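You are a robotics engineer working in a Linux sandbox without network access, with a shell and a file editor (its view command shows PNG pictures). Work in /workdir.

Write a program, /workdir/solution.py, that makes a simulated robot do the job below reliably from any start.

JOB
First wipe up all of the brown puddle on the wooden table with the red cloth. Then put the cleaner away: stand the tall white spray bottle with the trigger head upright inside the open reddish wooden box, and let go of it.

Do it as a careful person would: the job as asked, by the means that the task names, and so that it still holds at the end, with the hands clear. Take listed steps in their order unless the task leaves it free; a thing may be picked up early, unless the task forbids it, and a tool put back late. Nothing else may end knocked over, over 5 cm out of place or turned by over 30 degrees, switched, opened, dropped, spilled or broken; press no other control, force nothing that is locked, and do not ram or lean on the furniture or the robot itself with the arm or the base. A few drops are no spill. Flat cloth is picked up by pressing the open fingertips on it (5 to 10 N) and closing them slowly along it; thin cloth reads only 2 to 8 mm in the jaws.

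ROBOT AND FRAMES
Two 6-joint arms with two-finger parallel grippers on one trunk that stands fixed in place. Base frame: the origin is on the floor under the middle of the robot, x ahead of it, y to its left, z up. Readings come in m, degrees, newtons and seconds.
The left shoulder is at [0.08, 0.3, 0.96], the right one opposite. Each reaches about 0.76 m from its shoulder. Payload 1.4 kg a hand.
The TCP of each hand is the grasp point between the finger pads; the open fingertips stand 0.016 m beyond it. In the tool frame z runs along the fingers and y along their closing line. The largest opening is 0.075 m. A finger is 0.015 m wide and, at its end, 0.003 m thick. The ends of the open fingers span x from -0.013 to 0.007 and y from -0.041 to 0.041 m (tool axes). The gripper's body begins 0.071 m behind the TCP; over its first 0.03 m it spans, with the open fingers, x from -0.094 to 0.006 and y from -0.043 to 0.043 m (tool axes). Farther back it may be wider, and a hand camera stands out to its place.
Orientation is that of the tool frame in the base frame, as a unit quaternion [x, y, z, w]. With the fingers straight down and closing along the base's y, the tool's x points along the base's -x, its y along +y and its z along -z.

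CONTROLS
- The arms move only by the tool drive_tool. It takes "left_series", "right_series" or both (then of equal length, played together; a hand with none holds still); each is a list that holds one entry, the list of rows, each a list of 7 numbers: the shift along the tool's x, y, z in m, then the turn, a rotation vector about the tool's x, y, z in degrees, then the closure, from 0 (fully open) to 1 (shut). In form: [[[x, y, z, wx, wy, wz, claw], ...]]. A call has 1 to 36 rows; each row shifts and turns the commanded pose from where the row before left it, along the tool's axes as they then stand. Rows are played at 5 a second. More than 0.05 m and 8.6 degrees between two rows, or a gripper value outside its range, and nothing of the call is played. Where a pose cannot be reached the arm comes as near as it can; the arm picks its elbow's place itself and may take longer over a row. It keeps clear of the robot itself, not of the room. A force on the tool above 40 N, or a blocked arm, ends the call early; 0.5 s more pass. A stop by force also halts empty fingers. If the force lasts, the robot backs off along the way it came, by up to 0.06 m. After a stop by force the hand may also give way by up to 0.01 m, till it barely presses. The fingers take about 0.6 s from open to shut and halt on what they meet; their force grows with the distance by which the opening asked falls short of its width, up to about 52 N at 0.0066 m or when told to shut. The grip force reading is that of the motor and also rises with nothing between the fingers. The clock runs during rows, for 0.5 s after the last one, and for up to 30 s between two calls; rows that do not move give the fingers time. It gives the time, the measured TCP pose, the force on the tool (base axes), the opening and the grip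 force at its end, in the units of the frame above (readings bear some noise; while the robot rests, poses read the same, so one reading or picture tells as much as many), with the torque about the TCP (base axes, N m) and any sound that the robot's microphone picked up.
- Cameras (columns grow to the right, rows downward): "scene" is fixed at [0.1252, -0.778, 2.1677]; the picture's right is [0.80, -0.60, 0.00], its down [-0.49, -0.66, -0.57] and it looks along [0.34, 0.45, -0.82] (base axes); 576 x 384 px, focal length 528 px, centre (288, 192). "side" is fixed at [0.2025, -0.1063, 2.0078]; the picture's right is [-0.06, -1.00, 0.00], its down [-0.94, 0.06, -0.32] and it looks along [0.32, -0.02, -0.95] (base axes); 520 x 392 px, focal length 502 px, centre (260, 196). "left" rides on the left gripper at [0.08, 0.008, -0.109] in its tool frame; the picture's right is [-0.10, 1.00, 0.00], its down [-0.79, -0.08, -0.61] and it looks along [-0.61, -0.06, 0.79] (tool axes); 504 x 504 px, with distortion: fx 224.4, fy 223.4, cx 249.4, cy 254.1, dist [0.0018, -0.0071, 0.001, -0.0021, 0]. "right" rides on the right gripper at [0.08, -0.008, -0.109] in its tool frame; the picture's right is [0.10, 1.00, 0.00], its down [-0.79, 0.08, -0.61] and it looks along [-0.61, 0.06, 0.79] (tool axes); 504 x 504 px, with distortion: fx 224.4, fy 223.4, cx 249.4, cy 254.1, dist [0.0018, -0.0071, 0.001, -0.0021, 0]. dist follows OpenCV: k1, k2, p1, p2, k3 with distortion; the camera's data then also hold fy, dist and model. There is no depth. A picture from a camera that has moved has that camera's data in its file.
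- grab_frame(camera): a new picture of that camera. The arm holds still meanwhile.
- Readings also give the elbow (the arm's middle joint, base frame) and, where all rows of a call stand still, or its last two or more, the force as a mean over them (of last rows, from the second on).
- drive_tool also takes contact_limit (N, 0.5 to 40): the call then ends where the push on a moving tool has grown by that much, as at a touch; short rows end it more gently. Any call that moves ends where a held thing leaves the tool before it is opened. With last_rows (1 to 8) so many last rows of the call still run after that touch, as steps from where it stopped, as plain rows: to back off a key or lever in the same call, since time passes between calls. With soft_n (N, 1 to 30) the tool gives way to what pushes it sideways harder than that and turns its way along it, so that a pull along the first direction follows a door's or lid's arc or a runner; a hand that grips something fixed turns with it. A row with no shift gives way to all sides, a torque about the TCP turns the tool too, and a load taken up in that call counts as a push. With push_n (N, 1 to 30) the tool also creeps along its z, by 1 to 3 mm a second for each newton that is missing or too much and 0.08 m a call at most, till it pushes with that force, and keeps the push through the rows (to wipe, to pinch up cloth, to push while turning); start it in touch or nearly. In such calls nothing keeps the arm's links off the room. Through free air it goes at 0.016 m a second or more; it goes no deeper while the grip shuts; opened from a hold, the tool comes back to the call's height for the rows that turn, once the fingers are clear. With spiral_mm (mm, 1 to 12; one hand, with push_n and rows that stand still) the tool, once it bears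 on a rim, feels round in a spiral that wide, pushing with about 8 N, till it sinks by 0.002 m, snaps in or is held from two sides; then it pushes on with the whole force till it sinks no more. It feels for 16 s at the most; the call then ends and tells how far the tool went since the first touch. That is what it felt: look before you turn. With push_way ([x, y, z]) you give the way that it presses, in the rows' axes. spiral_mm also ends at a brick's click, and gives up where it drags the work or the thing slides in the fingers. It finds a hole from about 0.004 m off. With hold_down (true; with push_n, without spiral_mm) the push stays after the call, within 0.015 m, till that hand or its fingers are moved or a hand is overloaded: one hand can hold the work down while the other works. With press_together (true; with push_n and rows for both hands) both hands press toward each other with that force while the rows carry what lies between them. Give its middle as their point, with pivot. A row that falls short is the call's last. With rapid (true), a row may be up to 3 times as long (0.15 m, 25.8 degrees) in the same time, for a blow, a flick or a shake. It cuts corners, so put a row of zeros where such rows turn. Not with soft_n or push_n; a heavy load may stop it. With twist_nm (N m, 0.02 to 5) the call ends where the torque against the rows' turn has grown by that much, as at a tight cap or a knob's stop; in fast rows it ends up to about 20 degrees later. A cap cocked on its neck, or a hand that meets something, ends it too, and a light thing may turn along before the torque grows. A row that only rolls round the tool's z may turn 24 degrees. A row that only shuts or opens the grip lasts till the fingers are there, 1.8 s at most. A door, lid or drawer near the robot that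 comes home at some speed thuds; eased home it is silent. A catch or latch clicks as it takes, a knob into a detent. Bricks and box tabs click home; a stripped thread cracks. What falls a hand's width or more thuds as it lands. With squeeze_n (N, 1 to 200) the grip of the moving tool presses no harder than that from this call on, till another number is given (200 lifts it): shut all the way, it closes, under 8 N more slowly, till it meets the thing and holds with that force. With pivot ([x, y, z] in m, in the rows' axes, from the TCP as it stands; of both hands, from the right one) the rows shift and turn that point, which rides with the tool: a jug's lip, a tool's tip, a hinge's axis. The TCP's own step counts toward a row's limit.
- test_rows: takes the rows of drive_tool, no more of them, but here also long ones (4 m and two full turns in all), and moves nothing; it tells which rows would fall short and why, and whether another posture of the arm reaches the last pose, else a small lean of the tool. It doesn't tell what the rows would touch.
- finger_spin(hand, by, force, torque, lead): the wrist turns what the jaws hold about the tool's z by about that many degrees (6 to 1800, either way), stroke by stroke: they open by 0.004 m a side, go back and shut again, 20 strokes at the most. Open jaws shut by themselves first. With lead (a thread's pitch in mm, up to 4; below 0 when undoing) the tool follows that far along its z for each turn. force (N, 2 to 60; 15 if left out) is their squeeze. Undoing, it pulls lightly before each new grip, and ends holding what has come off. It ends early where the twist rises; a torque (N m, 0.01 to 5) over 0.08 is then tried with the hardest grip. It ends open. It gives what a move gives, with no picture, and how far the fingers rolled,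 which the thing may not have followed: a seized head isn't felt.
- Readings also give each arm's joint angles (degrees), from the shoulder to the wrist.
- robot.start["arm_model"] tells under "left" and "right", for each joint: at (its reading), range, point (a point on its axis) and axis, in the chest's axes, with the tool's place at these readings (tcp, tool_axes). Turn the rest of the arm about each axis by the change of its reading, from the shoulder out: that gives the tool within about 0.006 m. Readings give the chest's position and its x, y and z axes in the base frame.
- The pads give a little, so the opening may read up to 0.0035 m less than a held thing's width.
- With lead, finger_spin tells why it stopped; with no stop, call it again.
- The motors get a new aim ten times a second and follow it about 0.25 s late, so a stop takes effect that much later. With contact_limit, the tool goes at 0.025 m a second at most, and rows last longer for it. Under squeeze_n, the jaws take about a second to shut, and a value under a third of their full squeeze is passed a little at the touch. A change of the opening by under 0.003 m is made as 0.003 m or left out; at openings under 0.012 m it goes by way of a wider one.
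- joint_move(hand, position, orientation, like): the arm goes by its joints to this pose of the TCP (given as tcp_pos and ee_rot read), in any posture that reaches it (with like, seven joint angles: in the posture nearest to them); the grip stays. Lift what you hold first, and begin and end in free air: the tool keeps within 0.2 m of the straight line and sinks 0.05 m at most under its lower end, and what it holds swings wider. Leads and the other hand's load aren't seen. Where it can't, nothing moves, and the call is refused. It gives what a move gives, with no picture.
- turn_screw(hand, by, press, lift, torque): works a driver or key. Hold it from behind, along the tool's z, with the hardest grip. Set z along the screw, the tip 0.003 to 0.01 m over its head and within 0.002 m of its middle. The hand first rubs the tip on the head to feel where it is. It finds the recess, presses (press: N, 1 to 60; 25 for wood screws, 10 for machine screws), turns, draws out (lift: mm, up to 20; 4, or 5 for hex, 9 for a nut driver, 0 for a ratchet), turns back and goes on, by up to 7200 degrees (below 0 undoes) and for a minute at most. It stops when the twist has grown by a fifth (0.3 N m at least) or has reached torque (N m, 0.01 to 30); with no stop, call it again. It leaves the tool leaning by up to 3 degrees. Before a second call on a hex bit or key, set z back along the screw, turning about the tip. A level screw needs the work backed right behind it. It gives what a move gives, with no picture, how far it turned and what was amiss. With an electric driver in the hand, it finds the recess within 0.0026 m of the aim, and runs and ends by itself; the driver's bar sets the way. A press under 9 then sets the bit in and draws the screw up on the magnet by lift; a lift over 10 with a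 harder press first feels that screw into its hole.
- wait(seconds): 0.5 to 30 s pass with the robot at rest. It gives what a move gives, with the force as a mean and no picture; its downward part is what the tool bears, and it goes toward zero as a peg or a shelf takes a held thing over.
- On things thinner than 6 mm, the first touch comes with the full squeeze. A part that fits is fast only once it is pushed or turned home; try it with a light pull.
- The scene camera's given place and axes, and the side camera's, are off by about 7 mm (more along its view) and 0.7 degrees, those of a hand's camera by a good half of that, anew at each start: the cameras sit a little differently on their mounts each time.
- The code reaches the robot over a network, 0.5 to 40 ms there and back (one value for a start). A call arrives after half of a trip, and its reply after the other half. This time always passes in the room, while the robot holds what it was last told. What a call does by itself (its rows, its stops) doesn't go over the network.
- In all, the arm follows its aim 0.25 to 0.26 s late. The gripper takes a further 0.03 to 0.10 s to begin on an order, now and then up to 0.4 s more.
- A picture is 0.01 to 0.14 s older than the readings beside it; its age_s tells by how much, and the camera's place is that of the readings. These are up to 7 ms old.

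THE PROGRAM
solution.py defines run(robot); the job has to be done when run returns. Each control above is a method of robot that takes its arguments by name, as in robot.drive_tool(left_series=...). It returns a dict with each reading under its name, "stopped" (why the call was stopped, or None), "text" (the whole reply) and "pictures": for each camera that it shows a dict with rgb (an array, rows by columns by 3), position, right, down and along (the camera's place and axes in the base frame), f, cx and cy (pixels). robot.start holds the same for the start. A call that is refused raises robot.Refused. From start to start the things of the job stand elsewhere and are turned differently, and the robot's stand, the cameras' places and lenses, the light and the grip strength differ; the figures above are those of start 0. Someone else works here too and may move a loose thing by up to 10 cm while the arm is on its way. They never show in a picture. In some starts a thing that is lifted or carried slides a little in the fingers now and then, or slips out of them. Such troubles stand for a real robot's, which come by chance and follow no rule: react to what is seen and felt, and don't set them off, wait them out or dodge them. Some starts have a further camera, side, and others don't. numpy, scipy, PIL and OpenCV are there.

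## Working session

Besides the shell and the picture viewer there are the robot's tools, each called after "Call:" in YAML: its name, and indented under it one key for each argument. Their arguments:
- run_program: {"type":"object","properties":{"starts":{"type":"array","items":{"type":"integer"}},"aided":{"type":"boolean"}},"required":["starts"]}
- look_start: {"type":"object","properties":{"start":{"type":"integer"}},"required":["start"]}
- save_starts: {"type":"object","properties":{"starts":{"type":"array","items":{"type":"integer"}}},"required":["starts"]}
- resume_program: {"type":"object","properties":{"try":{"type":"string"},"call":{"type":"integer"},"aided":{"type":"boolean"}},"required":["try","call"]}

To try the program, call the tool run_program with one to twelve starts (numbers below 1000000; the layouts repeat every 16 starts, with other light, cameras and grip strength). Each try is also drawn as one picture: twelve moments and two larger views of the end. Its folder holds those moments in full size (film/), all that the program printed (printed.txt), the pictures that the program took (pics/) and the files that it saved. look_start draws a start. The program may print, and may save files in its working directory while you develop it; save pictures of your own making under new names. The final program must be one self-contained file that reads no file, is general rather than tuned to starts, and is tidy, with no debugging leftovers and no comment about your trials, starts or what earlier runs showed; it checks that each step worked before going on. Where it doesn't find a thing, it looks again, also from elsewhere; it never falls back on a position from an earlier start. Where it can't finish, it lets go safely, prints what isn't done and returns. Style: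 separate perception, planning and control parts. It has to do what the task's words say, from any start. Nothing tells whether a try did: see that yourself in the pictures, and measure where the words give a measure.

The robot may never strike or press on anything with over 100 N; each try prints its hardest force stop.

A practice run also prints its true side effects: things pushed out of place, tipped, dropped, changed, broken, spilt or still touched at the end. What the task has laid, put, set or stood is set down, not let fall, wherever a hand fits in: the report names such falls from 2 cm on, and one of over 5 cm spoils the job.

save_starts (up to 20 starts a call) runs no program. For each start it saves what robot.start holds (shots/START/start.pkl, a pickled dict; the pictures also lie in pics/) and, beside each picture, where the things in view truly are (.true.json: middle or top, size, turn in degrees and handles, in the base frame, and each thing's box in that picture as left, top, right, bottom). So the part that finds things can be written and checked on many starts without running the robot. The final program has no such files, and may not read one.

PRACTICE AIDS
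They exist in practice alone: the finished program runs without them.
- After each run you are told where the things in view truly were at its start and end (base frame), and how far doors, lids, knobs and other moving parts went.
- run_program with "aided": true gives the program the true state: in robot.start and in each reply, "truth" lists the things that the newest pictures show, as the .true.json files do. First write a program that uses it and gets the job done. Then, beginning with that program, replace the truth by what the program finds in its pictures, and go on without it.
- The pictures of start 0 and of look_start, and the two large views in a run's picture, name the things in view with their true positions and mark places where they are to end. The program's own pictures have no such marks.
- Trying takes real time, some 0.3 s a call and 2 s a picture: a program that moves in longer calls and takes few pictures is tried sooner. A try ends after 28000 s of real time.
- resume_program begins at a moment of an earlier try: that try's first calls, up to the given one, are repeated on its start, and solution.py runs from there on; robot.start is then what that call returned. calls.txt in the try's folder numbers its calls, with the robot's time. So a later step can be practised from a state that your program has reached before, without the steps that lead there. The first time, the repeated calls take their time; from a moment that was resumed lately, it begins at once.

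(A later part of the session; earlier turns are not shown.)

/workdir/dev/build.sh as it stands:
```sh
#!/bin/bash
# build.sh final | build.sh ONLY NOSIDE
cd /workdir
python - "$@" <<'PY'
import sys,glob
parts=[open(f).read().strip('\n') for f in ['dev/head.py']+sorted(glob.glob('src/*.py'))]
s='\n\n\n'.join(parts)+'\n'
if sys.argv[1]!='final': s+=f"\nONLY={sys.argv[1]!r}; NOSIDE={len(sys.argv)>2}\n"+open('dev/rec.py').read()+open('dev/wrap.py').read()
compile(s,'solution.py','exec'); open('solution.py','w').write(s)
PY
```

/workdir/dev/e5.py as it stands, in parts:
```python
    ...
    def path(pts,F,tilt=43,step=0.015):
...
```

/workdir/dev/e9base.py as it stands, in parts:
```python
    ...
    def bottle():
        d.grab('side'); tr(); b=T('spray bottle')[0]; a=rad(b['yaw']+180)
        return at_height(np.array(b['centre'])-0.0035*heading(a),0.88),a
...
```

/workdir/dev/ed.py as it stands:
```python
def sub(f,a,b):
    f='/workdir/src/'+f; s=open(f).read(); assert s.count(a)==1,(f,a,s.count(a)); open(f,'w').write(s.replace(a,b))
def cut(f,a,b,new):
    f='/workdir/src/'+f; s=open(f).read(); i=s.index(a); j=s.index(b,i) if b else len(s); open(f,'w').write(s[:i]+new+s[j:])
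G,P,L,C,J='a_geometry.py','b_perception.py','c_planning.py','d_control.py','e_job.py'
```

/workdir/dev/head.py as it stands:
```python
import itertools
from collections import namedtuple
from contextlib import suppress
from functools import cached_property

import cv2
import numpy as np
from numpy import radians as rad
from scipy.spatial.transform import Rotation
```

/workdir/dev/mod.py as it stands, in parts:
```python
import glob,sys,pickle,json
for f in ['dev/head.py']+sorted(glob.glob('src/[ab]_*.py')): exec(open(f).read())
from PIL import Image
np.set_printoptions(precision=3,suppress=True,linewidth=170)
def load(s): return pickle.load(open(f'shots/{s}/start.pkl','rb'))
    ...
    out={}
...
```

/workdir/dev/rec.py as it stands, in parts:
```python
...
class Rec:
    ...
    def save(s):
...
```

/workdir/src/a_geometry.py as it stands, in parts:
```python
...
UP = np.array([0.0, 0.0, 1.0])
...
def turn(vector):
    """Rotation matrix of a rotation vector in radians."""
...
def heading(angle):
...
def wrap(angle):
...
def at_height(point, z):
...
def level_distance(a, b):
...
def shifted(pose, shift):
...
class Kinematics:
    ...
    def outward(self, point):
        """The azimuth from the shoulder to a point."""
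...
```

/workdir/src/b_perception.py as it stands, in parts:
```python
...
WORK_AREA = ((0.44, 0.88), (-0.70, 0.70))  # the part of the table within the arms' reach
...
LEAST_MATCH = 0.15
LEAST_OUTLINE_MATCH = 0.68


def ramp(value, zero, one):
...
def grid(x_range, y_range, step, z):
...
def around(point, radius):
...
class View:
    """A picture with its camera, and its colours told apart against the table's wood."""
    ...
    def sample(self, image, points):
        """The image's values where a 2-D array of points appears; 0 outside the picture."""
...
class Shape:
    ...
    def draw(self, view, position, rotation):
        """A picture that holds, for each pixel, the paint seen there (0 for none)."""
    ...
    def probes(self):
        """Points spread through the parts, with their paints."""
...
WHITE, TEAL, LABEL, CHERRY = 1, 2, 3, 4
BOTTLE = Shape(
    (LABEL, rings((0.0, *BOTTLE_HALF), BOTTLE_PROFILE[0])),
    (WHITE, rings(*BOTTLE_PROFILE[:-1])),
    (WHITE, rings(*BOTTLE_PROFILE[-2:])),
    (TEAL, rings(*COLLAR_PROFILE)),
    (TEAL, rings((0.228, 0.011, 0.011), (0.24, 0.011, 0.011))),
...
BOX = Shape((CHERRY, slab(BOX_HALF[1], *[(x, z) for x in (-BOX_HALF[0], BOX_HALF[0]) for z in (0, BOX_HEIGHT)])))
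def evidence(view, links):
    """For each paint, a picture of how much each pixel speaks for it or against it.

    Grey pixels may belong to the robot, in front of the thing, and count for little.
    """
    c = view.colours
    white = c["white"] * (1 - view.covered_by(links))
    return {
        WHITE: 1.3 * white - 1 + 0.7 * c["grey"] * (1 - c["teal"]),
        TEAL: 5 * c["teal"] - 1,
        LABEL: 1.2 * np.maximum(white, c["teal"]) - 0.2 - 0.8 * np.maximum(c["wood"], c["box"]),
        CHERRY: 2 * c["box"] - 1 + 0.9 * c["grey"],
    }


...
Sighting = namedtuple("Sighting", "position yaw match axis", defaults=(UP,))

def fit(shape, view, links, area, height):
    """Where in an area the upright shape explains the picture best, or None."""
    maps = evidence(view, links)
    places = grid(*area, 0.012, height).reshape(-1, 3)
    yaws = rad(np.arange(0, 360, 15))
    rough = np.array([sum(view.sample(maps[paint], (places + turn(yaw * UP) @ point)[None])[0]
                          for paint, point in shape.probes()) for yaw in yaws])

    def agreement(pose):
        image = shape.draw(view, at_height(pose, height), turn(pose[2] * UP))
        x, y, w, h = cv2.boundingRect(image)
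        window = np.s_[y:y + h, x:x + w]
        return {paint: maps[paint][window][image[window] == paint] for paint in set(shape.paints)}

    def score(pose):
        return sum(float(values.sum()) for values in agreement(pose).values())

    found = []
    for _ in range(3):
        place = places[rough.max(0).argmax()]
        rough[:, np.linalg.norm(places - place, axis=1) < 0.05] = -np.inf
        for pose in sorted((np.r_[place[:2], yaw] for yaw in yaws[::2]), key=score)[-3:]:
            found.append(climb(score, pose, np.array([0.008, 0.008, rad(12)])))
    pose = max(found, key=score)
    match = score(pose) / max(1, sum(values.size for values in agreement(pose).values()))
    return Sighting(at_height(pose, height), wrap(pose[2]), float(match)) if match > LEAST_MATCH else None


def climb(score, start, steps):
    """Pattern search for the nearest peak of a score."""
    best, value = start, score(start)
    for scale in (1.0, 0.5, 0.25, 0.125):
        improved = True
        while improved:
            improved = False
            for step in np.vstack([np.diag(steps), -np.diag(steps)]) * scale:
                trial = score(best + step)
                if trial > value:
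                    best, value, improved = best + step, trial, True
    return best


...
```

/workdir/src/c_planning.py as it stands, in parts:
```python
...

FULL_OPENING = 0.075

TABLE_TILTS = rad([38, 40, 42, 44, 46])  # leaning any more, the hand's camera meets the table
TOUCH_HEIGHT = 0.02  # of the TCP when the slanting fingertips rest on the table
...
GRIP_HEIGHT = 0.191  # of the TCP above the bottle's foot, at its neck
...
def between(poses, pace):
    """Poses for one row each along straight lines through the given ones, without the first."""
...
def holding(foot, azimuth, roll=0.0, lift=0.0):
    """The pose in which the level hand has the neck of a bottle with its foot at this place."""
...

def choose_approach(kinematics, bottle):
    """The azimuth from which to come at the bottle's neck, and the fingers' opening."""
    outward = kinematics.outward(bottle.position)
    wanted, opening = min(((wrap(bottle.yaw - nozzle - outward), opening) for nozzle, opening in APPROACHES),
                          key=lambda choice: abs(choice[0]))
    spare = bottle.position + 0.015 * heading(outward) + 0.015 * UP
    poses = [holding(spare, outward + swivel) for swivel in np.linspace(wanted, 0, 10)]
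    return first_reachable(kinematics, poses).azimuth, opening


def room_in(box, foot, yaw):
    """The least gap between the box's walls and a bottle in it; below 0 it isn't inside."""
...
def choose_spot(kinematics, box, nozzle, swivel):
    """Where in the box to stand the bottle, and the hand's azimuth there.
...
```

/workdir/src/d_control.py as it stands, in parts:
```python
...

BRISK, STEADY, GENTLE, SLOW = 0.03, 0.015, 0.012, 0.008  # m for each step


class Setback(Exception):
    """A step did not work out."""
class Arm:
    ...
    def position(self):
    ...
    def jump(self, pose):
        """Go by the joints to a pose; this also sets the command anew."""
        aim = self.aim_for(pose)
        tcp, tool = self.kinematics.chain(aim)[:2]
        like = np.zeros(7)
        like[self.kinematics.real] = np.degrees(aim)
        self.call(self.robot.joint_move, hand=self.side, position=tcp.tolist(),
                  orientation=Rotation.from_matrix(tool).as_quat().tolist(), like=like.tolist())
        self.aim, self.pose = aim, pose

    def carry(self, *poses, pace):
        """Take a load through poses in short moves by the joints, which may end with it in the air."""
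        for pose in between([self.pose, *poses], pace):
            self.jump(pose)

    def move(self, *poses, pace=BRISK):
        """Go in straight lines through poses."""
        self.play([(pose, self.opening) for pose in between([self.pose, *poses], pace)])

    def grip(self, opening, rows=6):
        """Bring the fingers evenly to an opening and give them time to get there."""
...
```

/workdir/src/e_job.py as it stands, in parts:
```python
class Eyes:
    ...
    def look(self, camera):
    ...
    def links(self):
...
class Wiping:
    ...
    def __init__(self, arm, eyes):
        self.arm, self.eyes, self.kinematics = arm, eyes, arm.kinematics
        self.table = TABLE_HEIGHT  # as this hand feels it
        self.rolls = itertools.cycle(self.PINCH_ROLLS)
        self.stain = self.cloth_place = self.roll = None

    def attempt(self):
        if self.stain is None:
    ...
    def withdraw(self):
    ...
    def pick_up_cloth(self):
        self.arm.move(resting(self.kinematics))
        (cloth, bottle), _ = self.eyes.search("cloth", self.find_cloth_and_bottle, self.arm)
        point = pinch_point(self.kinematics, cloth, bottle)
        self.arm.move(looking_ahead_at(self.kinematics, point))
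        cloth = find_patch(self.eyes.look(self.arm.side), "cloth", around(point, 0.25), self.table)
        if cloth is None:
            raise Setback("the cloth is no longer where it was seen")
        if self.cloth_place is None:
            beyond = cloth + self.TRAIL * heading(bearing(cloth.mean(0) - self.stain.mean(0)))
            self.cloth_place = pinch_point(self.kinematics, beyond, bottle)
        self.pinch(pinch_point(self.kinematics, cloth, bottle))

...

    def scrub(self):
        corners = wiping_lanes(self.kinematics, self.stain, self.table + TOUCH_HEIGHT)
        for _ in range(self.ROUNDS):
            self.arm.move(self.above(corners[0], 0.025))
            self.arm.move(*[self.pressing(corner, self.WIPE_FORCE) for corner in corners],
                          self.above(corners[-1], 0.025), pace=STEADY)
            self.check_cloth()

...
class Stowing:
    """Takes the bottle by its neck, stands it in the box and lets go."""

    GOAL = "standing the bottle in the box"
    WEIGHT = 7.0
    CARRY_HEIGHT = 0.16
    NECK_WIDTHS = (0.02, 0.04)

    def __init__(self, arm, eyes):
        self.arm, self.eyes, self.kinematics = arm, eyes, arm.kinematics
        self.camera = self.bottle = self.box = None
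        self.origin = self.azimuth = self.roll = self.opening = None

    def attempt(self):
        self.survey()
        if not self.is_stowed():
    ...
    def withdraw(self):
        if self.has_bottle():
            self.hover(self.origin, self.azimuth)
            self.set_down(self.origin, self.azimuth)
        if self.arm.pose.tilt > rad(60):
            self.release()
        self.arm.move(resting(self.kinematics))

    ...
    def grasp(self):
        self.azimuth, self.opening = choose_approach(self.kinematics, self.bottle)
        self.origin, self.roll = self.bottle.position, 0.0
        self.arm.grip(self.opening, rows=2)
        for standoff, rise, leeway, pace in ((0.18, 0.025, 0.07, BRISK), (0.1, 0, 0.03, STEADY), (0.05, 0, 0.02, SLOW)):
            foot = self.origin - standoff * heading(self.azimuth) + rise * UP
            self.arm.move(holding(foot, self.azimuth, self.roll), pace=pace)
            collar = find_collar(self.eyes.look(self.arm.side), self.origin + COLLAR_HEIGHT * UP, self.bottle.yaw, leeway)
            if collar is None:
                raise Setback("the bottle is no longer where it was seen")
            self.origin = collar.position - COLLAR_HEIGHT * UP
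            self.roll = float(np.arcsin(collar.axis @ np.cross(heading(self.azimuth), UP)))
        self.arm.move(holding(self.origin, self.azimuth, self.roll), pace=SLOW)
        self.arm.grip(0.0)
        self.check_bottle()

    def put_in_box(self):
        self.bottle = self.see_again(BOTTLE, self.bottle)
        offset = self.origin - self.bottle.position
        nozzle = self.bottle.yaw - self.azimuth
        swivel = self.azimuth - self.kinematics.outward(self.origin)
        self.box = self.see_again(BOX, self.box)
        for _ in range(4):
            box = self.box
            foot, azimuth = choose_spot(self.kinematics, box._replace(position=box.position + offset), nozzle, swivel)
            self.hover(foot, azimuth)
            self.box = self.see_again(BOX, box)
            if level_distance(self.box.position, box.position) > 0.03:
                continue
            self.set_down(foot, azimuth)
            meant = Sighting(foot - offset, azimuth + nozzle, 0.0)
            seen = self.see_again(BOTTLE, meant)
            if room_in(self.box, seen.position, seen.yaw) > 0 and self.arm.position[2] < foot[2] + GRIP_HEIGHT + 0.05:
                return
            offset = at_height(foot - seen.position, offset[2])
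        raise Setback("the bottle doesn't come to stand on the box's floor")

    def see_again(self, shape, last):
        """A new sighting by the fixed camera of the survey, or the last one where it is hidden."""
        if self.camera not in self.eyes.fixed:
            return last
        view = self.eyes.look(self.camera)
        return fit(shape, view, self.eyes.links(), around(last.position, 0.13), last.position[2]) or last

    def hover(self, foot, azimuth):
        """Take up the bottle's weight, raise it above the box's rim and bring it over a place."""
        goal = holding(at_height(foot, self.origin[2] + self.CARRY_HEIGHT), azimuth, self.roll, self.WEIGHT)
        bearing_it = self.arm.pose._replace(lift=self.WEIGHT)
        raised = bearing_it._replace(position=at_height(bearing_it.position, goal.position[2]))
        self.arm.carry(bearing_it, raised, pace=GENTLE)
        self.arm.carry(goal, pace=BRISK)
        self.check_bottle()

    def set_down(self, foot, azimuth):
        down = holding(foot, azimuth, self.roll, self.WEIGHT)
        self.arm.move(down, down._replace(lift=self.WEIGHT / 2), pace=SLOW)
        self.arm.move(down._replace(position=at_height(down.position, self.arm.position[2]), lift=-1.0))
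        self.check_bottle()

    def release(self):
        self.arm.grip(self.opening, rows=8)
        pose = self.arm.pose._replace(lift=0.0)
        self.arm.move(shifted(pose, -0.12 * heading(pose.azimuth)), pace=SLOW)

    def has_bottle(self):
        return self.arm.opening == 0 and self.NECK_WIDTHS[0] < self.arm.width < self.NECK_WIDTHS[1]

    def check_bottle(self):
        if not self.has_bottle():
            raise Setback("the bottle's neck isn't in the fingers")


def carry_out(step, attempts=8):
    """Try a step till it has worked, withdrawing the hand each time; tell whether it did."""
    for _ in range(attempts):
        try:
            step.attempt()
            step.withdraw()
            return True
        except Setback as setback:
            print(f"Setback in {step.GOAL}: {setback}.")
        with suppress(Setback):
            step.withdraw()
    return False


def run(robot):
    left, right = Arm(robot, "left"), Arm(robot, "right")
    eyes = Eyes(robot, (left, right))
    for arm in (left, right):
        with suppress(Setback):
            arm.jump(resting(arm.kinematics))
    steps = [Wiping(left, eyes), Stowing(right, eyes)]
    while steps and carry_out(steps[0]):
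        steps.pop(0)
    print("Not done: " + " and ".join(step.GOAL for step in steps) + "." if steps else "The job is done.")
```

```bash
cd /workdir && python - <<'E'
exec(open('dev/ed.py').read())
sub(P,'''        CHERRY: 2 * c["box"] - 1 + 0.9 * c["grey"],''','''        CHERRY: 1.2 * c["box"] - 0.2 - 0.8 * c["wood"] + 0.15 * c["grey"],''')
cut(P,'def fit(shape','def climb','''def votes(shape, view, maps, position, yaw):
    """The evidence of all pixels that the upright shape would cover at a place."""
    image = shape.draw(view, position, turn(yaw * UP))
    x, y, w, h = cv2.boundingRect(image)
    window = np.s_[y:y + h, x:x + w]
    return np.concatenate([maps[paint][window][image[window] == paint] for paint in set(shape.paints)])


def fit(shape, view, links, area, height):
    """Where in an area the upright shape explains the picture best, or None."""
    maps = evidence(view, links)
    places = grid(*area, 0.012, height).reshape(-1, 3)
    yaws = rad(np.arange(0, 360, 15))
    rough = np.array([sum(view.sample(maps[paint], (places + turn(yaw * UP) @ point)[None])[0]
                          for paint, point in shape.probes()) for yaw in yaws])

    def score(pose):
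        return float(votes(shape, view, maps, at_height(pose, height), pose[2]).sum())

    found = []
    for _ in range(3):
        place = places[rough.max(0).argmax()]
        rough[:, np.linalg.norm(places - place, axis=1) < 0.05] = -np.inf
        for pose in sorted((np.r_[place[:2], yaw] for yaw in yaws[::2]), key=score)[-3:]:
            found.append(climb(score, pose, np.array([0.008, 0.008, rad(12)])))
    pose = max(found, key=score)
    match = score(pose) / max(1, votes(shape, view, maps, at_height(pose, height), pose[2]).size)
    return Sighting(at_height(pose, height), wrap(pose[2]), match) if match > LEAST_MATCH else None


def refit(shape, view, links, last):
    """The last sighting, unless the picture speaks clearly for another place near it."""
    new = fit(shape, view, links, around(last.position, 0.13), last.position[2]) or last
    before, after = (votes(shape, view, evidence(view, links), seen.position, seen.yaw) for seen in (last, new))
    return new if after.sum() - before.sum() > CLEAR_GAIN * before.size else last


''')
sub(P,'LEAST_OUTLINE_MATCH = 0.68\n','LEAST_OUTLINE_MATCH = 0.68\nCLEAR_GAIN = 0.05\n')
sub(J,'''        view = self.eyes.look(self.camera)
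        return fit(shape, view, self.eyes.links(), around(last.position, 0.13), last.position[2]) or last
''','''        return refit(shape, self.eyes.look(self.camera), self.eyes.links(), last)
''')
# B
sub(L,'def choose_approach','''def carrying_path(start, goal):
    """Short steps in which the hand takes up a load, raises it to the goal's height and brings it there."""
    loaded = start._replace(lift=goal.lift)
    raised = loaded._replace(position=at_height(start.position, goal.position[2]))
    return between([start, loaded, raised], GENTLE) + between([raised, goal], BRISK)


def choose_approach''')
sub(C,'BRISK, STEADY, GENTLE, SLOW = 0.03, 0.015, 0.012, 0.008  # m for each step\n\n\n','')
sub(L,'FULL_OPENING = 0.075\n','FULL_OPENING = 0.075\nBRISK, STEADY, GENTLE, SLOW = 0.03, 0.015, 0.012, 0.008  # m for each step\n')
cut(C,'    def carry(self','    def move(self','')
sub(C,'"""Go by the joints to a pose; this also sets the command anew."""','"""Go by the joints to a pose; this sets the command anew and may end with a load in the air."""')
sub(J,'''    CARRY_HEIGHT = 0.16
    NECK_WIDTHS = (0.02, 0.04)
''','''    CARRY_HEIGHT = 0.175
    NECK_WIDTHS = (0.027, 0.04)
    THINNEST_PART = 0.012
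''')
sub(J,'''        if self.has_bottle():
            self.hover(self.origin, self.azimuth)
            self.set_down(self.origin, self.azimuth)
''','''        if self.arm.opening == 0 and self.arm.width > self.THINNEST_PART:
            if level_distance(self.arm.position, self.origin) > 0.04:
                for pose in self.way_over(self.origin, self.azimuth):
                    self.arm.jump(pose)
            self.set_down(self.origin, self.azimuth)
''')
sub(J,'''            self.hover(foot, azimuth)
''','''            for pose in self.way_over(foot, azimuth):
                self.arm.jump(pose)
                self.check_grip()
''')
cut(J,'    def hover(self','    def set_down','''    def way_over(self, foot, azimuth):
        """The steps that bring the bottle over a place, higher than the box's rim."""
        goal = holding(at_height(foot, self.origin[2] + self.CARRY_HEIGHT), azimuth, self.roll, self.WEIGHT)
        return carrying_path(self.arm.pose, goal)

''')
sub(J,'''lift=-1.0))
        self.check_bottle()
''','''lift=-1.0))
''')
cut(J,'    def release(self','def carry_out','''    def release(self):
        self.arm.grip(self.opening, rows=8)
        pose = self.arm.pose._replace(position=at_height(self.arm.pose.position, self.arm.position[2]), lift=0.0)
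        self.arm.move(shifted(pose, -0.12 * heading(pose.azimuth)), pace=SLOW)

    def check_grip(self):
        if not self.NECK_WIDTHS[0] < self.arm.width < self.NECK_WIDTHS[1]:
            raise Setback("the bottle's neck isn't in the fingers")


''')
sub(J,'''        self.arm.grip(0.0)
        self.check_bottle()''','''        self.arm.grip(0.0)
        self.check_grip()''')
E
time python dev/tfit.py; python - <<'E'
import glob,pickle,numpy as np
W=[]
for d in sorted(glob.glob('/workdir/runs/0[23]*_start*')):
    try: log=pickle.load(open(d+'/log.pkl','rb'))
    except Exception: continue
    w=[r['right_grip_width'] for n,k,r in log if n in('joint_move','drive_tool') and (k.get('hand')=='right' or 'right_series' in k) and r['right_gripper_force']>20]
    if w: W.append((min(w),max(w),d[-12:]))
print(sorted(W)[:25]); print(max(w[1] for w in W))
E
```

```text
scene abs pct 50/90/100
[[ 0.     0.     0.     0.212  0.     0.001  0.     0.563  0.491]
 [ 0.007  0.009  2.5    0.818  0.006  0.009  1.     0.939  0.563]
 [ 0.016  0.018  6.75   1.003  0.017  0.018  1.75   0.982  0.605]
 [ 0.044  0.036 13.     1.194  0.039  0.039  3.5    0.996  0.667]]
box-bottle [0.006 0.012 0.056]
10 [-0.008 -0.012  2.     0.212 -0.001 -0.011 -0.5    0.955  0.561]
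15 [ 0.001  0.003 -5.5    0.443 -0.007  0.005 -1.     0.928  0.587]
19 [-0.039 -0.036  7.     0.533 -0.005  0.008 -1.     0.94   0.491]
23 [ -0.017   0.018 -13.      0.667  -0.026   0.035  -1.      0.578   0.536]
26 [-0.007 -0.012  6.5    0.291 -0.009 -0.002  1.     0.904  0.558]
31 [-0.044 -0.016 -1.     0.958 -0.039 -0.021 -1.     0.992  0.549]
side abs pct 50/90/100
[[0.    0.    0.    0.616 0.    0.    0.    0.829 0.433]
 [0.004 0.004 1.    0.812 0.004 0.005 0.5   0.958 0.515]
 [0.011 0.009 4.    0.896 0.012 0.01  1.    0.975 0.577]
 [0.015 0.02  9.    1.011 0.016 0.022 1.5   0.989 0.602]]
box-bottle [0.003 0.006 0.008]
[(0.0, 0.032, 's/026_start1'), (0.0, 0.0325, '/020_start20'), (0.0236, 0.0328, '/032_start39'), (0.028, 0.0325, '/024_start23'), (0.0291, 0.0297, '/020_start23'), (0.0294, 0.0294, '/028_start17'), (0.0296, 0.0303, '/022_start19'), (0.0297, 0.0308, '/032_start42'), (0.0298, 0.0298, '/032_start33'), (0.0298, 0.0301, '/032_start35'), (0.0299, 0.0299, '/020_start19'), (0.03, 0.0302, '/020_start27'), (0.03, 0.0304, '/032_start34'), (0.0301, 0.0315, '/032_start38'), (0.0303, 0.0337, '/020_start26'), (0.0304, 0.031, '/032_start32'), (0.0304, 0.0316, '/020_start22'), (0.0306, 0.0306, '/028_start18'), (0.0306, 0.0319, '/020_start18'), (0.0307, 0.0307, '/028_start30'), (0.0307, 0.0329, '/032_start36'), (0.0308, 0.0308, '/032_start37'), (0.0309, 0.0309, '/020_start25'), (0.0309, 0.0319, '/028_start31'), (0.0315, 0.0315, '/028_start29')]
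0.0353
real	0m43.054s
user	1m21.981s
sys	0m0.356s
```

```bash
cd /workdir && python - <<'E'
exec(open('dev/ed.py').read())
sub(J,'NECK_WIDTHS = (0.027, 0.04)','NECK_WIDTHS = (0.026, 0.04)')
cut(J,'def carry_out','def run(','''def carry_out(step, attempts=8):
    """Try a step till it has worked, each time from and back to a free hand; tell whether it did."""
    for _ in range(attempts):
        try:
            step.withdraw()
            step.attempt()
            step.withdraw()
            return True
        except Setback as setback:
            print(f"Setback in {step.GOAL}: {setback}.")
    with suppress(Setback):
        step.withdraw()
    return False


''')
sub(J,'''        self.stain = self.cloth_place = self.roll = None
''','''        self.stain = self.cloth_place = self.roll = None
        self.cloth_used = False
''')
sub(J,'        if self.cloth_place is None:\n','        if not self.cloth_used:\n')
sub(J,'''    def scrub(self):
''','''    def scrub(self):
        self.cloth_used = True
''')
cut(J,'    def put_in_box','    def way_over','''    def put_in_box(self):
        self.review()
        offset = self.origin - self.bottle.position  # from where the camera sees a place to where the hand finds it
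        nozzle = self.bottle.yaw - self.azimuth
        swivel = self.azimuth - self.kinematics.outward(self.origin)
        for _ in range(4):
            box = self.box
            foot, azimuth = choose_spot(self.kinematics, box._replace(position=box.position + offset), nozzle, swivel)
            for pose in self.way_over(foot, azimuth):
                self.arm.jump(pose)
                self.check_grip()
            self.bottle = None
            self.review()
            if level_distance(self.box.position, box.position) > 0.03:
                continue
            self.set_down(foot, azimuth)
            self.bottle = Sighting(foot - offset, azimuth + nozzle, 0.0)
            self.review()
            on_floor = self.arm.position[2] < foot[2] + GRIP_HEIGHT + 0.05
            if on_floor and room_in(self.box, self.bottle.position, self.bottle.yaw) > 0:
                return
            offset = at_height(foot - self.bottle.position, offset[2])
        raise Setback("the bottle doesn't come to stand on the box's floor")

    def review(self):
        """See by the fixed camera of the survey whether the box or the standing bottle has moved."""
        if self.camera in self.eyes.fixed:
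            view, links = self.eyes.look(self.camera), self.eyes.links()
            self.box = refit(BOX, view, links, self.box)
            self.bottle = self.bottle and refit(BOTTLE, view, links, self.bottle)

''')
E
cat > dev/trefit.py <<'E'
exec(open('dev/mod.py').read())
from multiprocessing import Pool
cv2.setNumThreads(1)
def one(d):
    log=pickle.load(open(d+'/log.pkl','rb')); st=log[0][2]; out=[]; rng=np.random.default_rng(int(d.split('start')[1]))
    if 'pictures' not in st: return out
    ref={}; last=st
    for i,(n,k,r) in enumerate(log):
        if 'right_grip_width' in r: last=r
        if n=='grab_frame' and k['camera'] in('side','scene') and last['right_grip_width']<0.04:
            cam=k['camera']
            if cam not in st['pictures']: continue
            if cam not in ref: ref[cam]=fit(BOX,View(st['pictures'][cam]),links(st),WORK_AREA,0.88)
            v=View(r['pictures'][cam]); row=[]
            off=rng.uniform(0.035,0.1)*heading(rng.uniform(0,7))
            for o in (0*off,off):
                f=refit(BOX,v,links(st,last),ref[cam]._replace(position=ref[cam].position+o))
                row+=[level_distance(f.position,ref[cam].position),abs(np.degrees(wrap(2*(f.yaw-ref[cam].yaw))/2)),f.match]
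            out.append((d,i,cam,row+[np.linalg.norm(off)]))
    return out
if __name__=='__main__':
    D=[d for d in sorted(glob.glob('runs/0[23]*_start*')) if glob.glob(d+'/log.pkl')]
    R=sum(Pool(2).map(one,D),[]); A=np.array([r[3] for r in R]); print(len(R))
    print(np.percentile(A,[0,50,90,100],axis=0))
    for r in R:
        if max(r[3][0],r[3][3])>0.015: print(r[:3],np.array(r[3]))
E
time python dev/trefit.py
```

```text
138
[[0.    0.    0.642 0.    0.    0.18  0.035]
 [0.    0.    0.957 0.001 0.    0.876 0.068]
 [0.    0.    0.976 0.005 1.5   0.973 0.094]
 [0.013 0.    0.985 0.018 6.    0.986 0.099]]
('runs/032_start43', 42, 'scene') [0.    0.    0.891 0.018 6.    0.545 0.077]
real	0m12.813s
user	0m24.009s
sys	0m0.470s
```

```bash
cd /workdir && dev/build.sh all
```

```text
(no output)
```

Call:
run_program:
  starts: [44,45,46,47,48,49,50,51,52,53,54,55]
  aided: true

```text
start 44: the program ran to its end; ended at 165 s after 90 calls; force stops 0; side effects: none; picture: runs/033_start44/film.png
truly, at the start (base frame, m): solvent cloth middle [0.683, 0.058, 0.881], its own corners [[0.573, 0.129, 0.881], [0.574, -0.01, 0.881], [0.79, -0.008, 0.881], [0.789, 0.13, 0.881]], 100% lying open; spray bottle middle [0.648, -0.187, 1.015], turned 48.0 degrees; cherry box middle [0.689, -0.443, 0.915], turned 28.0 degrees; spray bottle trigger middle [0.624, -0.214, 1.105], turned to -0.0 degrees (shut 0.0, open 20.0)
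truly, at the end (base frame, m): solvent cloth middle [0.636, 0.066, 0.887], its own corners [[0.575, 0.051, 0.881], [0.615, 0.024, 0.887], [0.694, 0.149, 0.881], [0.583, 0.137, 0.881]], 46% lying open; spray bottle middle [0.7, -0.451, 1.025], turned -43.0 degrees; cherry box middle [0.689, -0.443, 0.915], turned 28.0 degrees; spray bottle trigger middle [0.673, -0.426, 1.115], turned to -0.0 degrees (shut 0.0, open 20.0)
truly, parts that move: spray bottle trigger turns from 0 (shut) to 20 (open) degrees: -0 at the start, -0 to -0 on the way, -0 at the end; inflator pressure dial turns from 0 (shut) to 180 (open) degrees: 0 at the start, 0 to 0 on the way, 0 at the end
The job is done.

start 45: the program ran to its end; ended at 167 s after 84 calls; force stops 0; side effects: none; picture: runs/033_start45/film.png
truly, at the start (base frame, m): solvent cloth middle [0.683, 0.058, 0.881], its own corners [[0.573, 0.129, 0.881], [0.574, -0.01, 0.881], [0.79, -0.008, 0.881], [0.789, 0.13, 0.881]], 100% lying open; spray bottle middle [0.721, -0.207, 1.015], turned 172.0 degrees; cherry box middle [0.738, -0.47, 0.915], turned 4.0 degrees; spray bottle trigger middle [0.758, -0.212, 1.105], turned to -0.0 degrees (shut 0.0, open 20.0)
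truly, at the end (base frame, m): solvent cloth middle [0.643, 0.08, 0.887], its own corners [[0.588, 0.075, 0.89], [0.621, 0.043, 0.882], [0.702, 0.156, 0.898], [0.644, 0.181, 0.882]], 48% lying open; spray bottle middle [0.737, -0.453, 1.025], turned 134.0 degrees; cherry box middle [0.738, -0.47, 0.915], turned 4.0 degrees
truly, parts that move: spray bottle trigger turns from 0 (shut) to 20 (open) degrees: -0 at the start, -0 to -0 on the way, -0 at the end; inflator pressure dial turns from 0 (shut) to 180 (open) degrees: 0 at the start, 0 to 0 on the way, 0 at the end
The job is done.

start 46: the program ran to its end; ended at 163 s after 86 calls; force stops 0; side effects: none; picture: runs/033_start46/film.png
truly, at the start (base frame, m): solvent cloth middle [0.683, 0.058, 0.881], its own corners [[0.573, 0.129, 0.881], [0.574, -0.01, 0.881], [0.79, -0.008, 0.881], [0.789, 0.13, 0.881]], 100% lying open; spray bottle middle [0.574, -0.104, 1.015], turned -17.0 degrees; cherry box middle [0.557, -0.463, 0.915], turned 4.0 degrees; spray bottle trigger middle [0.539, -0.093, 1.105], turned to -0.0 degrees (shut 0.0, open 20.0)
truly, at the end (base frame, m): solvent cloth middle [0.654, 0.102, 0.887], its own corners [[0.598, 0.069, 0.882], [0.6, 0.117, 0.881], [0.727, 0.124, 0.881], [0.638, 0.177, 0.881]], 40% lying open; spray bottle middle [0.561, -0.464, 1.025], turned -69.0 degrees; cherry box middle [0.557, -0.463, 0.915], turned 4.0 degrees; spray bottle trigger middle [0.547, -0.43, 1.115], turned to -0.0 degrees (shut 0.0, open 20.0)
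truly, parts that move: spray bottle trigger turns from 0 (shut) to 20 (open) degrees: -0 at the start, -0 to -0 on the way, -0 at the end; inflator pressure dial turns from 0 (shut) to 180 (open) degrees: 0 at the start, 0 to 0 on the way, 0 at the end
The job is done.

start 47: the program ran to its end; ended at 166 s after 84 calls; force stops 0; side effects: none; picture: runs/033_start47/film.png
truly, at the start (base frame, m): solvent cloth middle [0.683, 0.058, 0.881], its own corners [[0.573, 0.129, 0.881], [0.574, -0.01, 0.881], [0.79, -0.008, 0.881], [0.789, 0.13, 0.881]], 100% lying open; spray bottle middle [0.623, -0.262, 1.015], turned 76.0 degrees; cherry box middle [0.679, -0.51, 0.915], turned -101.0 degrees; spray bottle trigger middle [0.615, -0.298, 1.105], turned to -0.0 degrees (shut 0.0, open 20.0)
truly, at the end (base frame, m): solvent cloth middle [0.642, 0.069, 0.89], its own corners [[0.582, 0.05, 0.881], [0.63, 0.062, 0.891], [0.675, 0.151, 0.881], [0.668, 0.125, 0.883]], 33% lying open; spray bottle middle [0.67, -0.495, 1.025], turned 17.0 degrees; cherry box middle [0.679, -0.51, 0.915], turned -101.0 degrees; spray bottle trigger middle [0.635, -0.506, 1.115], turned to -0.0 degrees (shut 0.0, open 20.0)
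truly, parts that move: spray bottle trigger turns from 0 (shut) to 20 (open) degrees: -0 at the start, -0 to -0 on the way, -0 at the end; inflator pressure dial turns from 0 (shut) to 180 (open) degrees: 0 at the start, 0 to 0 on the way, 0 at the end
The job is done.

start 48: the program ran to its end; ended at 166 s after 88 calls; force stops 0; side effects: none; picture: runs/033_start48/film.png
truly, at the start (base frame, m): solvent cloth middle [0.683, 0.008, 0.881], its own corners [[0.573, 0.079, 0.881], [0.574, -0.06, 0.881], [0.79, -0.058, 0.881], [0.789, 0.08, 0.881]], 100% lying open; spray bottle middle [0.527, -0.082, 1.015], turned -26.0 degrees; cherry box middle [0.596, -0.454, 0.915], turned -89.0 degrees; spray bottle trigger middle [0.494, -0.066, 1.105], turned to -0.0 degrees (shut 0.0, open 20.0)
truly, at the end (base frame, m): solvent cloth middle [0.661, 0.044, 0.888], its own corners [[0.586, 0.028, 0.881], [0.643, 0.086, 0.881], [0.656, -0.017, 0.881], [0.735, 0.086, 0.881]], 33% lying open; spray bottle middle [0.594, -0.456, 1.025], turned -66.0 degrees; cherry box middle [0.596, -0.454, 0.915], turned -89.0 degrees; spray bottle trigger middle [0.579, -0.423, 1.115], turned to -0.0 degrees (shut 0.0, open 20.0)
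truly, parts that move: spray bottle trigger turns from 0 (shut) to 20 (open) degrees: -0 at the start, -0 to -0 on the way, -0 at the end; inflator pressure dial turns from 0 (shut) to 180 (open) degrees: 0 at the start, 0 to 0 on the way, 0 at the end
The job is done.

start 49: the program ran to its end; ended at 171 s after 84 calls; force stops 0; side effects: none; picture: runs/033_start49/film.png
truly, at the start (base frame, m): solvent cloth middle [0.683, 0.258, 0.881], its own corners [[0.573, 0.329, 0.881], [0.574, 0.19, 0.881], [0.79, 0.192, 0.881], [0.789, 0.33, 0.881]], 100% lying open; spray bottle middle [0.668, 0.03, 1.015], turned 25.0 degrees; cherry box middle [0.752, -0.25, 0.915], turned 168.0 degrees; spray bottle trigger middle [0.635, 0.014, 1.105], turned to -0.0 degrees (shut 0.0, open 20.0)
truly, at the end (base frame, m): solvent cloth middle [0.678, 0.231, 0.889], its own corners [[0.628, 0.258, 0.892], [0.614, 0.229, 0.884], [0.734, 0.268, 0.881], [0.695, 0.3, 0.882]], 37% lying open; spray bottle middle [0.755, -0.253, 1.025], turned 5.0 degrees; cherry box middle [0.752, -0.25, 0.915], turned 168.0 degrees; spray bottle trigger middle [0.719, -0.256, 1.115], turned to -0.0 degrees (shut 0.0, open 20.0)
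truly, parts that move: spray bottle trigger turns from 0 (shut) to 20 (open) degrees: -0 at the start, -0 to -0 on the way, -0 at the end; inflator pressure dial turns from 0 (shut) to 180 (open) degrees: 0 at the start, 0 to 0 on the way, 0 at the end; inflator switch turns from 0 (shut) to 50 (open) degrees: -0 at the start, -0 to -0 on the way, -0 at the end
The job is done.

start 50: the program ran to its end; ended at 163 s after 86 calls; force stops 0; side effects: none; picture: runs/033_start50/film.png
truly, at the start (base frame, m): solvent cloth middle [0.683, 0.008, 0.881], its own corners [[0.573, 0.079, 0.881], [0.574, -0.06, 0.881], [0.79, -0.058, 0.881], [0.789, 0.08, 0.881]], 100% lying open; spray bottle middle [0.559, -0.228, 1.015], turned 114.0 degrees; cherry box middle [0.712, -0.525, 0.915], turned 40.0 degrees; spray bottle trigger middle [0.574, -0.262, 1.105], turned to -0.0 degrees (shut 0.0, open 20.0)
truly, at the end (base frame, m): solvent cloth middle [0.641, 0.03, 0.889], its own corners [[0.586, 0.024, 0.882], [0.61, 0.054, 0.887], [0.637, 0.115, 0.881], [0.701, 0.009, 0.887]], 31% lying open; spray bottle middle [0.708, -0.536, 1.025], turned 93.0 degrees; cherry box middle [0.712, -0.525, 0.915], turned 40.0 degrees
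truly, parts that move: spray bottle trigger turns from 0 (shut) to 20 (open) degrees: -0 at the start, -0 to -0 on the way, -0 at the end; inflator pressure dial turns from 0 (shut) to 180 (open) degrees: 0 at the start, 0 to 0 on the way, 0 at the end
The job is done.

start 51: the program ran to its end; ended at 163 s after 87 calls; force stops 0; side effects: none; picture: runs/033_start51/film.png
truly, at the start (base frame, m): solvent cloth middle [0.683, 0.258, 0.881], its own corners [[0.573, 0.329, 0.881], [0.574, 0.19, 0.881], [0.79, 0.192, 0.881], [0.789, 0.33, 0.881]], 100% lying open; spray bottle middle [0.622, 0.054, 1.015], turned 44.0 degrees; cherry box middle [0.751, -0.255, 0.915], turned 172.0 degrees; spray bottle trigger middle [0.596, 0.029, 1.105], turned to -0.0 degrees (shut 0.0, open 20.0)
truly, at the end (base frame, m): solvent cloth middle [0.671, 0.232, 0.887], its own corners [[0.656, 0.26, 0.881], [0.636, 0.231, 0.883], [0.714, 0.284, 0.883], [0.716, 0.267, 0.881]], 41% lying open; spray bottle middle [0.738, -0.259, 1.025], turned 18.0 degrees; cherry box middle [0.751, -0.255, 0.915], turned 172.0 degrees; spray bottle trigger middle [0.703, -0.271, 1.115], turned to -0.0 degrees (shut 0.0, open 20.0)
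truly, parts that move: spray bottle trigger turns from 0 (shut) to 20 (open) degrees: -0 at the start, -0 to -0 on the way, -0 at the end; inflator pressure dial turns from 0 (shut) to 180 (open) degrees: 0 at the start, 0 to 0 on the way, 0 at the end; inflator switch turns from 0 (shut) to 50 (open) degrees: -0 at the start, -0 to -0 on the way, -0 at the end
The job is done.

start 52: the program ran to its end; ended at 157 s after 87 calls; force stops 0; side effects: none; picture: runs/033_start52/film.png
truly, at the start (base frame, m): solvent cloth middle [0.683, 0.008, 0.881], its own corners [[0.573, 0.079, 0.881], [0.574, -0.06, 0.881], [0.79, -0.058, 0.881], [0.789, 0.08, 0.881]], 100% lying open; spray bottle middle [0.645, -0.165, 1.015], turned 74.0 degrees; cherry box middle [0.681, -0.532, 0.915], turned -54.0 degrees; spray bottle trigger middle [0.635, -0.201, 1.105], turned to -0.0 degrees (shut 0.0, open 20.0)
truly, at the end (base frame, m): solvent cloth middle [0.631, 0.051, 0.89], its own corners [[0.569, 0.025, 0.883], [0.609, 0.014, 0.885], [0.654, 0.136, 0.881], [0.601, 0.122, 0.882]], 32% lying open; spray bottle middle [0.689, -0.525, 1.025], turned 58.0 degrees; cherry box middle [0.681, -0.532, 0.915], turned -54.0 degrees
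truly, parts that move: spray bottle trigger turns from 0 (shut) to 20 (open) degrees: -0 at the start, -0 to -0 on the way, -0 at the end; inflator pressure dial turns from 0 (shut) to 180 (open) degrees: 0 at the start, 0 to 0 on the way, 0 at the end
The job is done.

start 53: the program ran to its end; ended at 169 s after 85 calls; force stops 0; side effects: none; picture: runs/033_start53/film.png
truly, at the start (base frame, m): solvent cloth middle [0.683, 0.058, 0.881], its own corners [[0.573, 0.129, 0.881], [0.574, -0.01, 0.881], [0.79, -0.008, 0.881], [0.789, 0.13, 0.881]], 100% lying open; spray bottle middle [0.558, -0.113, 1.015], turned -43.0 degrees; cherry box middle [0.717, -0.392, 0.915], turned -103.0 degrees; spray bottle trigger middle [0.532, -0.088, 1.105], turned to -0.0 degrees (shut 0.0, open 20.0)
truly, at the end (base frame, m): solvent cloth middle [0.646, 0.068, 0.888], its own corners [[0.584, 0.033, 0.881], [0.613, 0.078, 0.881], [0.738, 0.1, 0.884], [0.621, 0.134, 0.881]], 39% lying open; spray bottle middle [0.722, -0.379, 1.025], turned -50.0 degrees; cherry box middle [0.717, -0.392, 0.915], turned -103.0 degrees; spray bottle trigger middle [0.698, -0.351, 1.115], turned to -0.0 degrees (shut 0.0, open 20.0)
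truly, parts that move: spray bottle trigger turns from 0 (shut) to 20 (open) degrees: -0 at the start, -0 to -0 on the way, -0 at the end; inflator pressure dial turns from 0 (shut) to 180 (open) degrees: 0 at the start, 0 to 0 on the way, 0 at the end; inflator switch turns from 0 (shut) to 50 (open) degrees: -0 at the start, -0 to -0 on the way, -0 at the end
The job is done.

start 54: the program ran to its end; ended at 155 s after 83 calls; force stops 0; side effects: none; picture: runs/033_start54/film.png
truly, at the start (base frame, m): solvent cloth middle [0.683, 0.058, 0.881], its own corners [[0.573, 0.129, 0.881], [0.574, -0.01, 0.881], [0.79, -0.008, 0.881], [0.789, 0.13, 0.881]], 100% lying open; spray bottle middle [0.698, -0.168, 1.015], turned 21.0 degrees; cherry box middle [0.622, -0.399, 0.915], turned -27.0 degrees; spray bottle trigger middle [0.663, -0.181, 1.105], turned to -0.0 degrees (shut 0.0, open 20.0)
truly, at the end (base frame, m): solvent cloth middle [0.652, 0.078, 0.888], its own corners [[0.59, 0.046, 0.888], [0.618, 0.093, 0.894], [0.736, 0.073, 0.881], [0.644, 0.149, 0.881]], 35% lying open; spray bottle middle [0.614, -0.391, 1.025], turned 38.0 degrees; cherry box middle [0.622, -0.399, 0.915], turned -27.0 degrees; spray bottle trigger middle [0.585, -0.414, 1.115], turned to -0.0 degrees (shut 0.0, open 20.0)
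truly, parts that move: spray bottle trigger turns from 0 (shut) to 20 (open) degrees: -0 at the start, -0 to -0 on the way, -0 at the end; inflator pressure dial turns from 0 (shut) to 180 (open) degrees: 0 at the start, 0 to 0 on the way, 0 at the end; inflator switch turns from 0 (shut) to 50 (open) degrees: -0 at the start, -0 to -0 on the way, -0 at the end
The job is done.

start 55: the program ran to its end; ended at 158 s after 83 calls; force stops 0; side effects: none; picture: runs/033_start55/film.png
truly, at the start (base frame, m): solvent cloth middle [0.683, 0.058, 0.881], its own corners [[0.573, 0.129, 0.881], [0.574, -0.01, 0.881], [0.79, -0.008, 0.881], [0.789, 0.13, 0.881]], 100% lying open; spray bottle middle [0.626, -0.153, 1.015], turned 7.0 degrees; cherry box middle [0.728, -0.373, 0.915], turned 106.0 degrees; spray bottle trigger middle [0.589, -0.158, 1.105], turned to -0.0 degrees (shut 0.0, open 20.0)
truly, at the end (base frame, m): solvent cloth middle [0.658, 0.108, 0.889], its own corners [[0.616, 0.092, 0.886], [0.648, 0.156, 0.881], [0.633, 0.087, 0.881], [0.724, 0.134, 0.894]], 27% lying open; spray bottle middle [0.733, -0.374, 1.025], turned -5.0 degrees; cherry box middle [0.728, -0.373, 0.915], turned 106.0 degrees; spray bottle trigger middle [0.696, -0.37, 1.115], turned to -0.0 degrees (shut 0.0, open 20.0)
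truly, parts that move: spray bottle trigger turns from 0 (shut) to 20 (open) degrees: -0 at the start, -0 to -0 on the way, -0 at the end; inflator pressure dial turns from 0 (shut) to 180 (open) degrees: 0 at the start, 0 to 0 on the way, 0 at the end
The job is done.
```

```bash
cd /workdir; python dev/carry.py 033; cat dev/dry.py; python dev/dry.py 033; ls runs/033_start44 runs/033_start44/pics runs/033_start44/film
```

```text
033_start44 
   grip#44 w0.0296 h1.074 (d#83 h1.0 t1 w0.0293) (d#84 h1.0 t1 w0.0293) (d#86 h1.0 t0 w0.0745) top16.4 maxtilt5
033_start45 
   grip#43 w0.0316 h1.052 (d#77 h1.1 t3 w0.0316) (d#78 h1.1 t3 w0.0316) (d#80 h1.0 t0 w0.0745) top14.7 maxtilt4
033_start46 
   grip#43 w0.0316 h1.066 [#65 h15.8 slid11 F52 w0.0318 t1] (d#79 h1.1 t2 w0.0318) (d#80 h1.0 t2 w0.0318) (d#82 h1.0 t0 w0.075) top15.8 maxtilt2
033_start47 
   grip#43 w0.0304 h1.077 [#54 h0.6 slid30 F52 w0.0334 t9] (d#77 h1.1 t6 w0.0324) (d#78 h1.1 t7 w0.0324) (d#80 h1.1 t7 w0.0324) (d#81 h1.0 t0 w0.0504) top14.2 maxtilt9
033_start48 
   grip#44 w0.0297 h1.071 (d#81 h1.1 t1 w0.0297) (d#82 h1.0 t1 w0.0297) (d#84 h1.0 t0 w0.05) top16.5 maxtilt4
033_start49 
   grip#43 w0.0312 h1.075 (d#77 h1.1 t2 w0.0295) (d#78 h1.1 t2 w0.0293) (d#80 h1.0 t0 w0.075) top15.2 maxtilt6
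033_start50 
   grip#43 w0.0302 h1.067 (d#79 h1.0 t1 w0.0302) (d#80 h1.0 t1 w0.0302) (d#82 h1.0 t0 w0.0502) top16.7 maxtilt3
033_start51 
   grip#44 w0.0301 h1.045 [#64 h11.7 slid7 F55 w0.0297 t4] (d#80 h1.1 t2 w0.0297) (d#81 h1.1 t2 w0.0297) (d#83 h1.0 t0 w0.0749) top14.5 maxtilt5
033_start52 
   grip#43 w0.0323 h1.079 (d#80 h1.0 t1 w0.0321) (d#81 h1.0 t1 w0.0321) (d#83 h1.0 t0 w0.0321) (d#84 h1.0 t0 w0.0502) top16.7 maxtilt3
033_start53 
   grip#43 w0.0309 h1.103 [#71 h16.0 slid8 F52 w0.0309 t3] [#72 h15.2 slid25 F52 w0.0309 t3] [#73 h14.9 slid6 F52 w0.0309 t4] (d#78 h1.2 t3 w0.0309) (d#79 h1.0 t1 w0.0309) (d#81 h1.0 t0 w0.0498) top16.8 maxtilt4
033_start54 
   grip#44 w0.0298 h1.059 (d#76 h1.0 t1 w0.0298) (d#77 h1.0 t1 w0.0298) (d#79 h1.0 t0 w0.0749) top16.6 maxtilt5
033_start55 
   grip#43 w0.0296 h1.087 (d#76 h1.0 t1 w0.0296) (d#77 h1.0 t1 w0.0296) (d#79 h1.0 t1 w0.0296) (d#80 h1.0 t0 w0.0747) top16.1 maxtilt4
# before / after of the puddle from the hand camera, rectified
import sys; sys.path.insert(0,'dev')
from mod import *
rows=[]
for d in sorted(sum((glob.glob(f'runs/{a}_start*') for a in sys.argv[1:]),[])):
    log=pickle.load(open(d+'/log.pkl','rb'))
    P=[r['pictures']['left'] for n,k,r in log if n=='grab_frame' and k['camera']=='left']
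    a,b=View(P[0]),View(P[-1])
    p=find_patch(a,'puddle',WORK_AREA,0.88); m=p.mean(0)
    G=grid(*around(m,0.13),0.0012,0.88)[::-1,::-1][:216,:216].copy()
    im=np.vstack([v.sample(v.rgb,G) for v in (a,b)]); cv2.putText(im,d.split('start')[1],(3,14),0,0.5,(0,255,255),1); rows.append(im)
while len(rows)%6: rows.append(0*rows[0])
Image.fromarray(np.vstack([np.hstack(rows[i:i+6]) for i in range(0,len(rows),6)])).save('v/z.png')
runs/033_start44:
calls.txt
dbg.txt
film
film.png
log.pkl
pics
printed.txt
solution.py

runs/033_start44/film:
00_0s.png
01_12s.png
02_27s.png
03_45s.png
04_65s.png
05_86s.png
06_93s.png
07_106s.png
08_120s.png
09_133s.png
10_152s.png
11_165s.png

runs/033_start44/pics:
000_left.json
000_left.png
000_right.json
000_right.png
000_scene.json
000_scene.png
000_side.json
000_side.png
006_side.json
006_side.png
008_left.json
008_left.png
011_side.json
011_side.png
013_left.json
013_left.png
044_left.json
044_left.png
047_side.json
047_side.png
051_right.json
051_right.png
053_right.json
053_right.png
056_right.json
056_right.png
059_side.json
059_side.png
100_side.json
100_side.png
104_side.json
104_side.png
109_side.json
109_side.png
```

View /workdir/v/z.png

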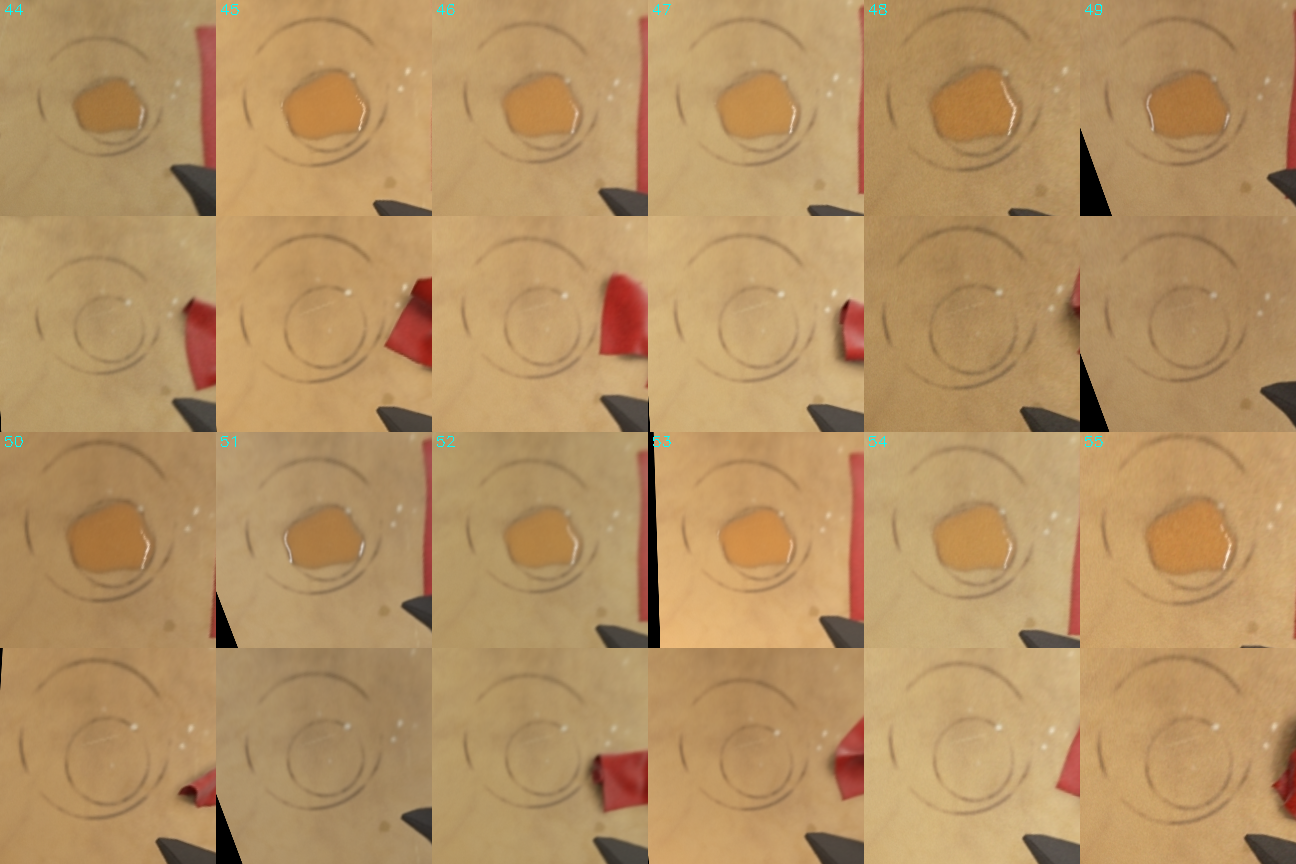

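```bash
cd /workdir && python - <<'E'
import sys; sys.path.insert(0,'dev')
from mod import *
log=pickle.load(open('runs/033_start48/log.pkl','rb'))
P=[r['pictures']['left'] for n,k,r in log if n=='grab_frame' and k['camera']=='left']
a=np.hstack([P[0]['rgb'],P[-1]['rgb']]); 
s=log[0][2]['pictures']['side']['rgb']
s=cv2.resize(s,None,fx=1008/s.shape[1]*1.3,fy=1008/s.shape[1]*1.3,interpolation=cv2.INTER_CUBIC)[:600]
a=cv2.resize(a,(s.shape[1],s.shape[1]//2),interpolation=cv2.INTER_CUBIC)
Image.fromarray(np.vstack([a,s])).save('v/z.png')
print([ (t['name'],t.get('centre'),t.get('size')) for t in log[0][2]['truth']])
E
```

```text
[('solvent cloth', [0.683, 0.008, 0.881], None), ('spray bottle', [0.527, -0.082, 1.015], [0.111, 0.058, 0.27]), ('cherry box', [0.596, -0.454, 0.915], [0.2, 0.28, 0.07]), ('spray bottle trigger', [0.494, -0.066, 1.105], None)]
```

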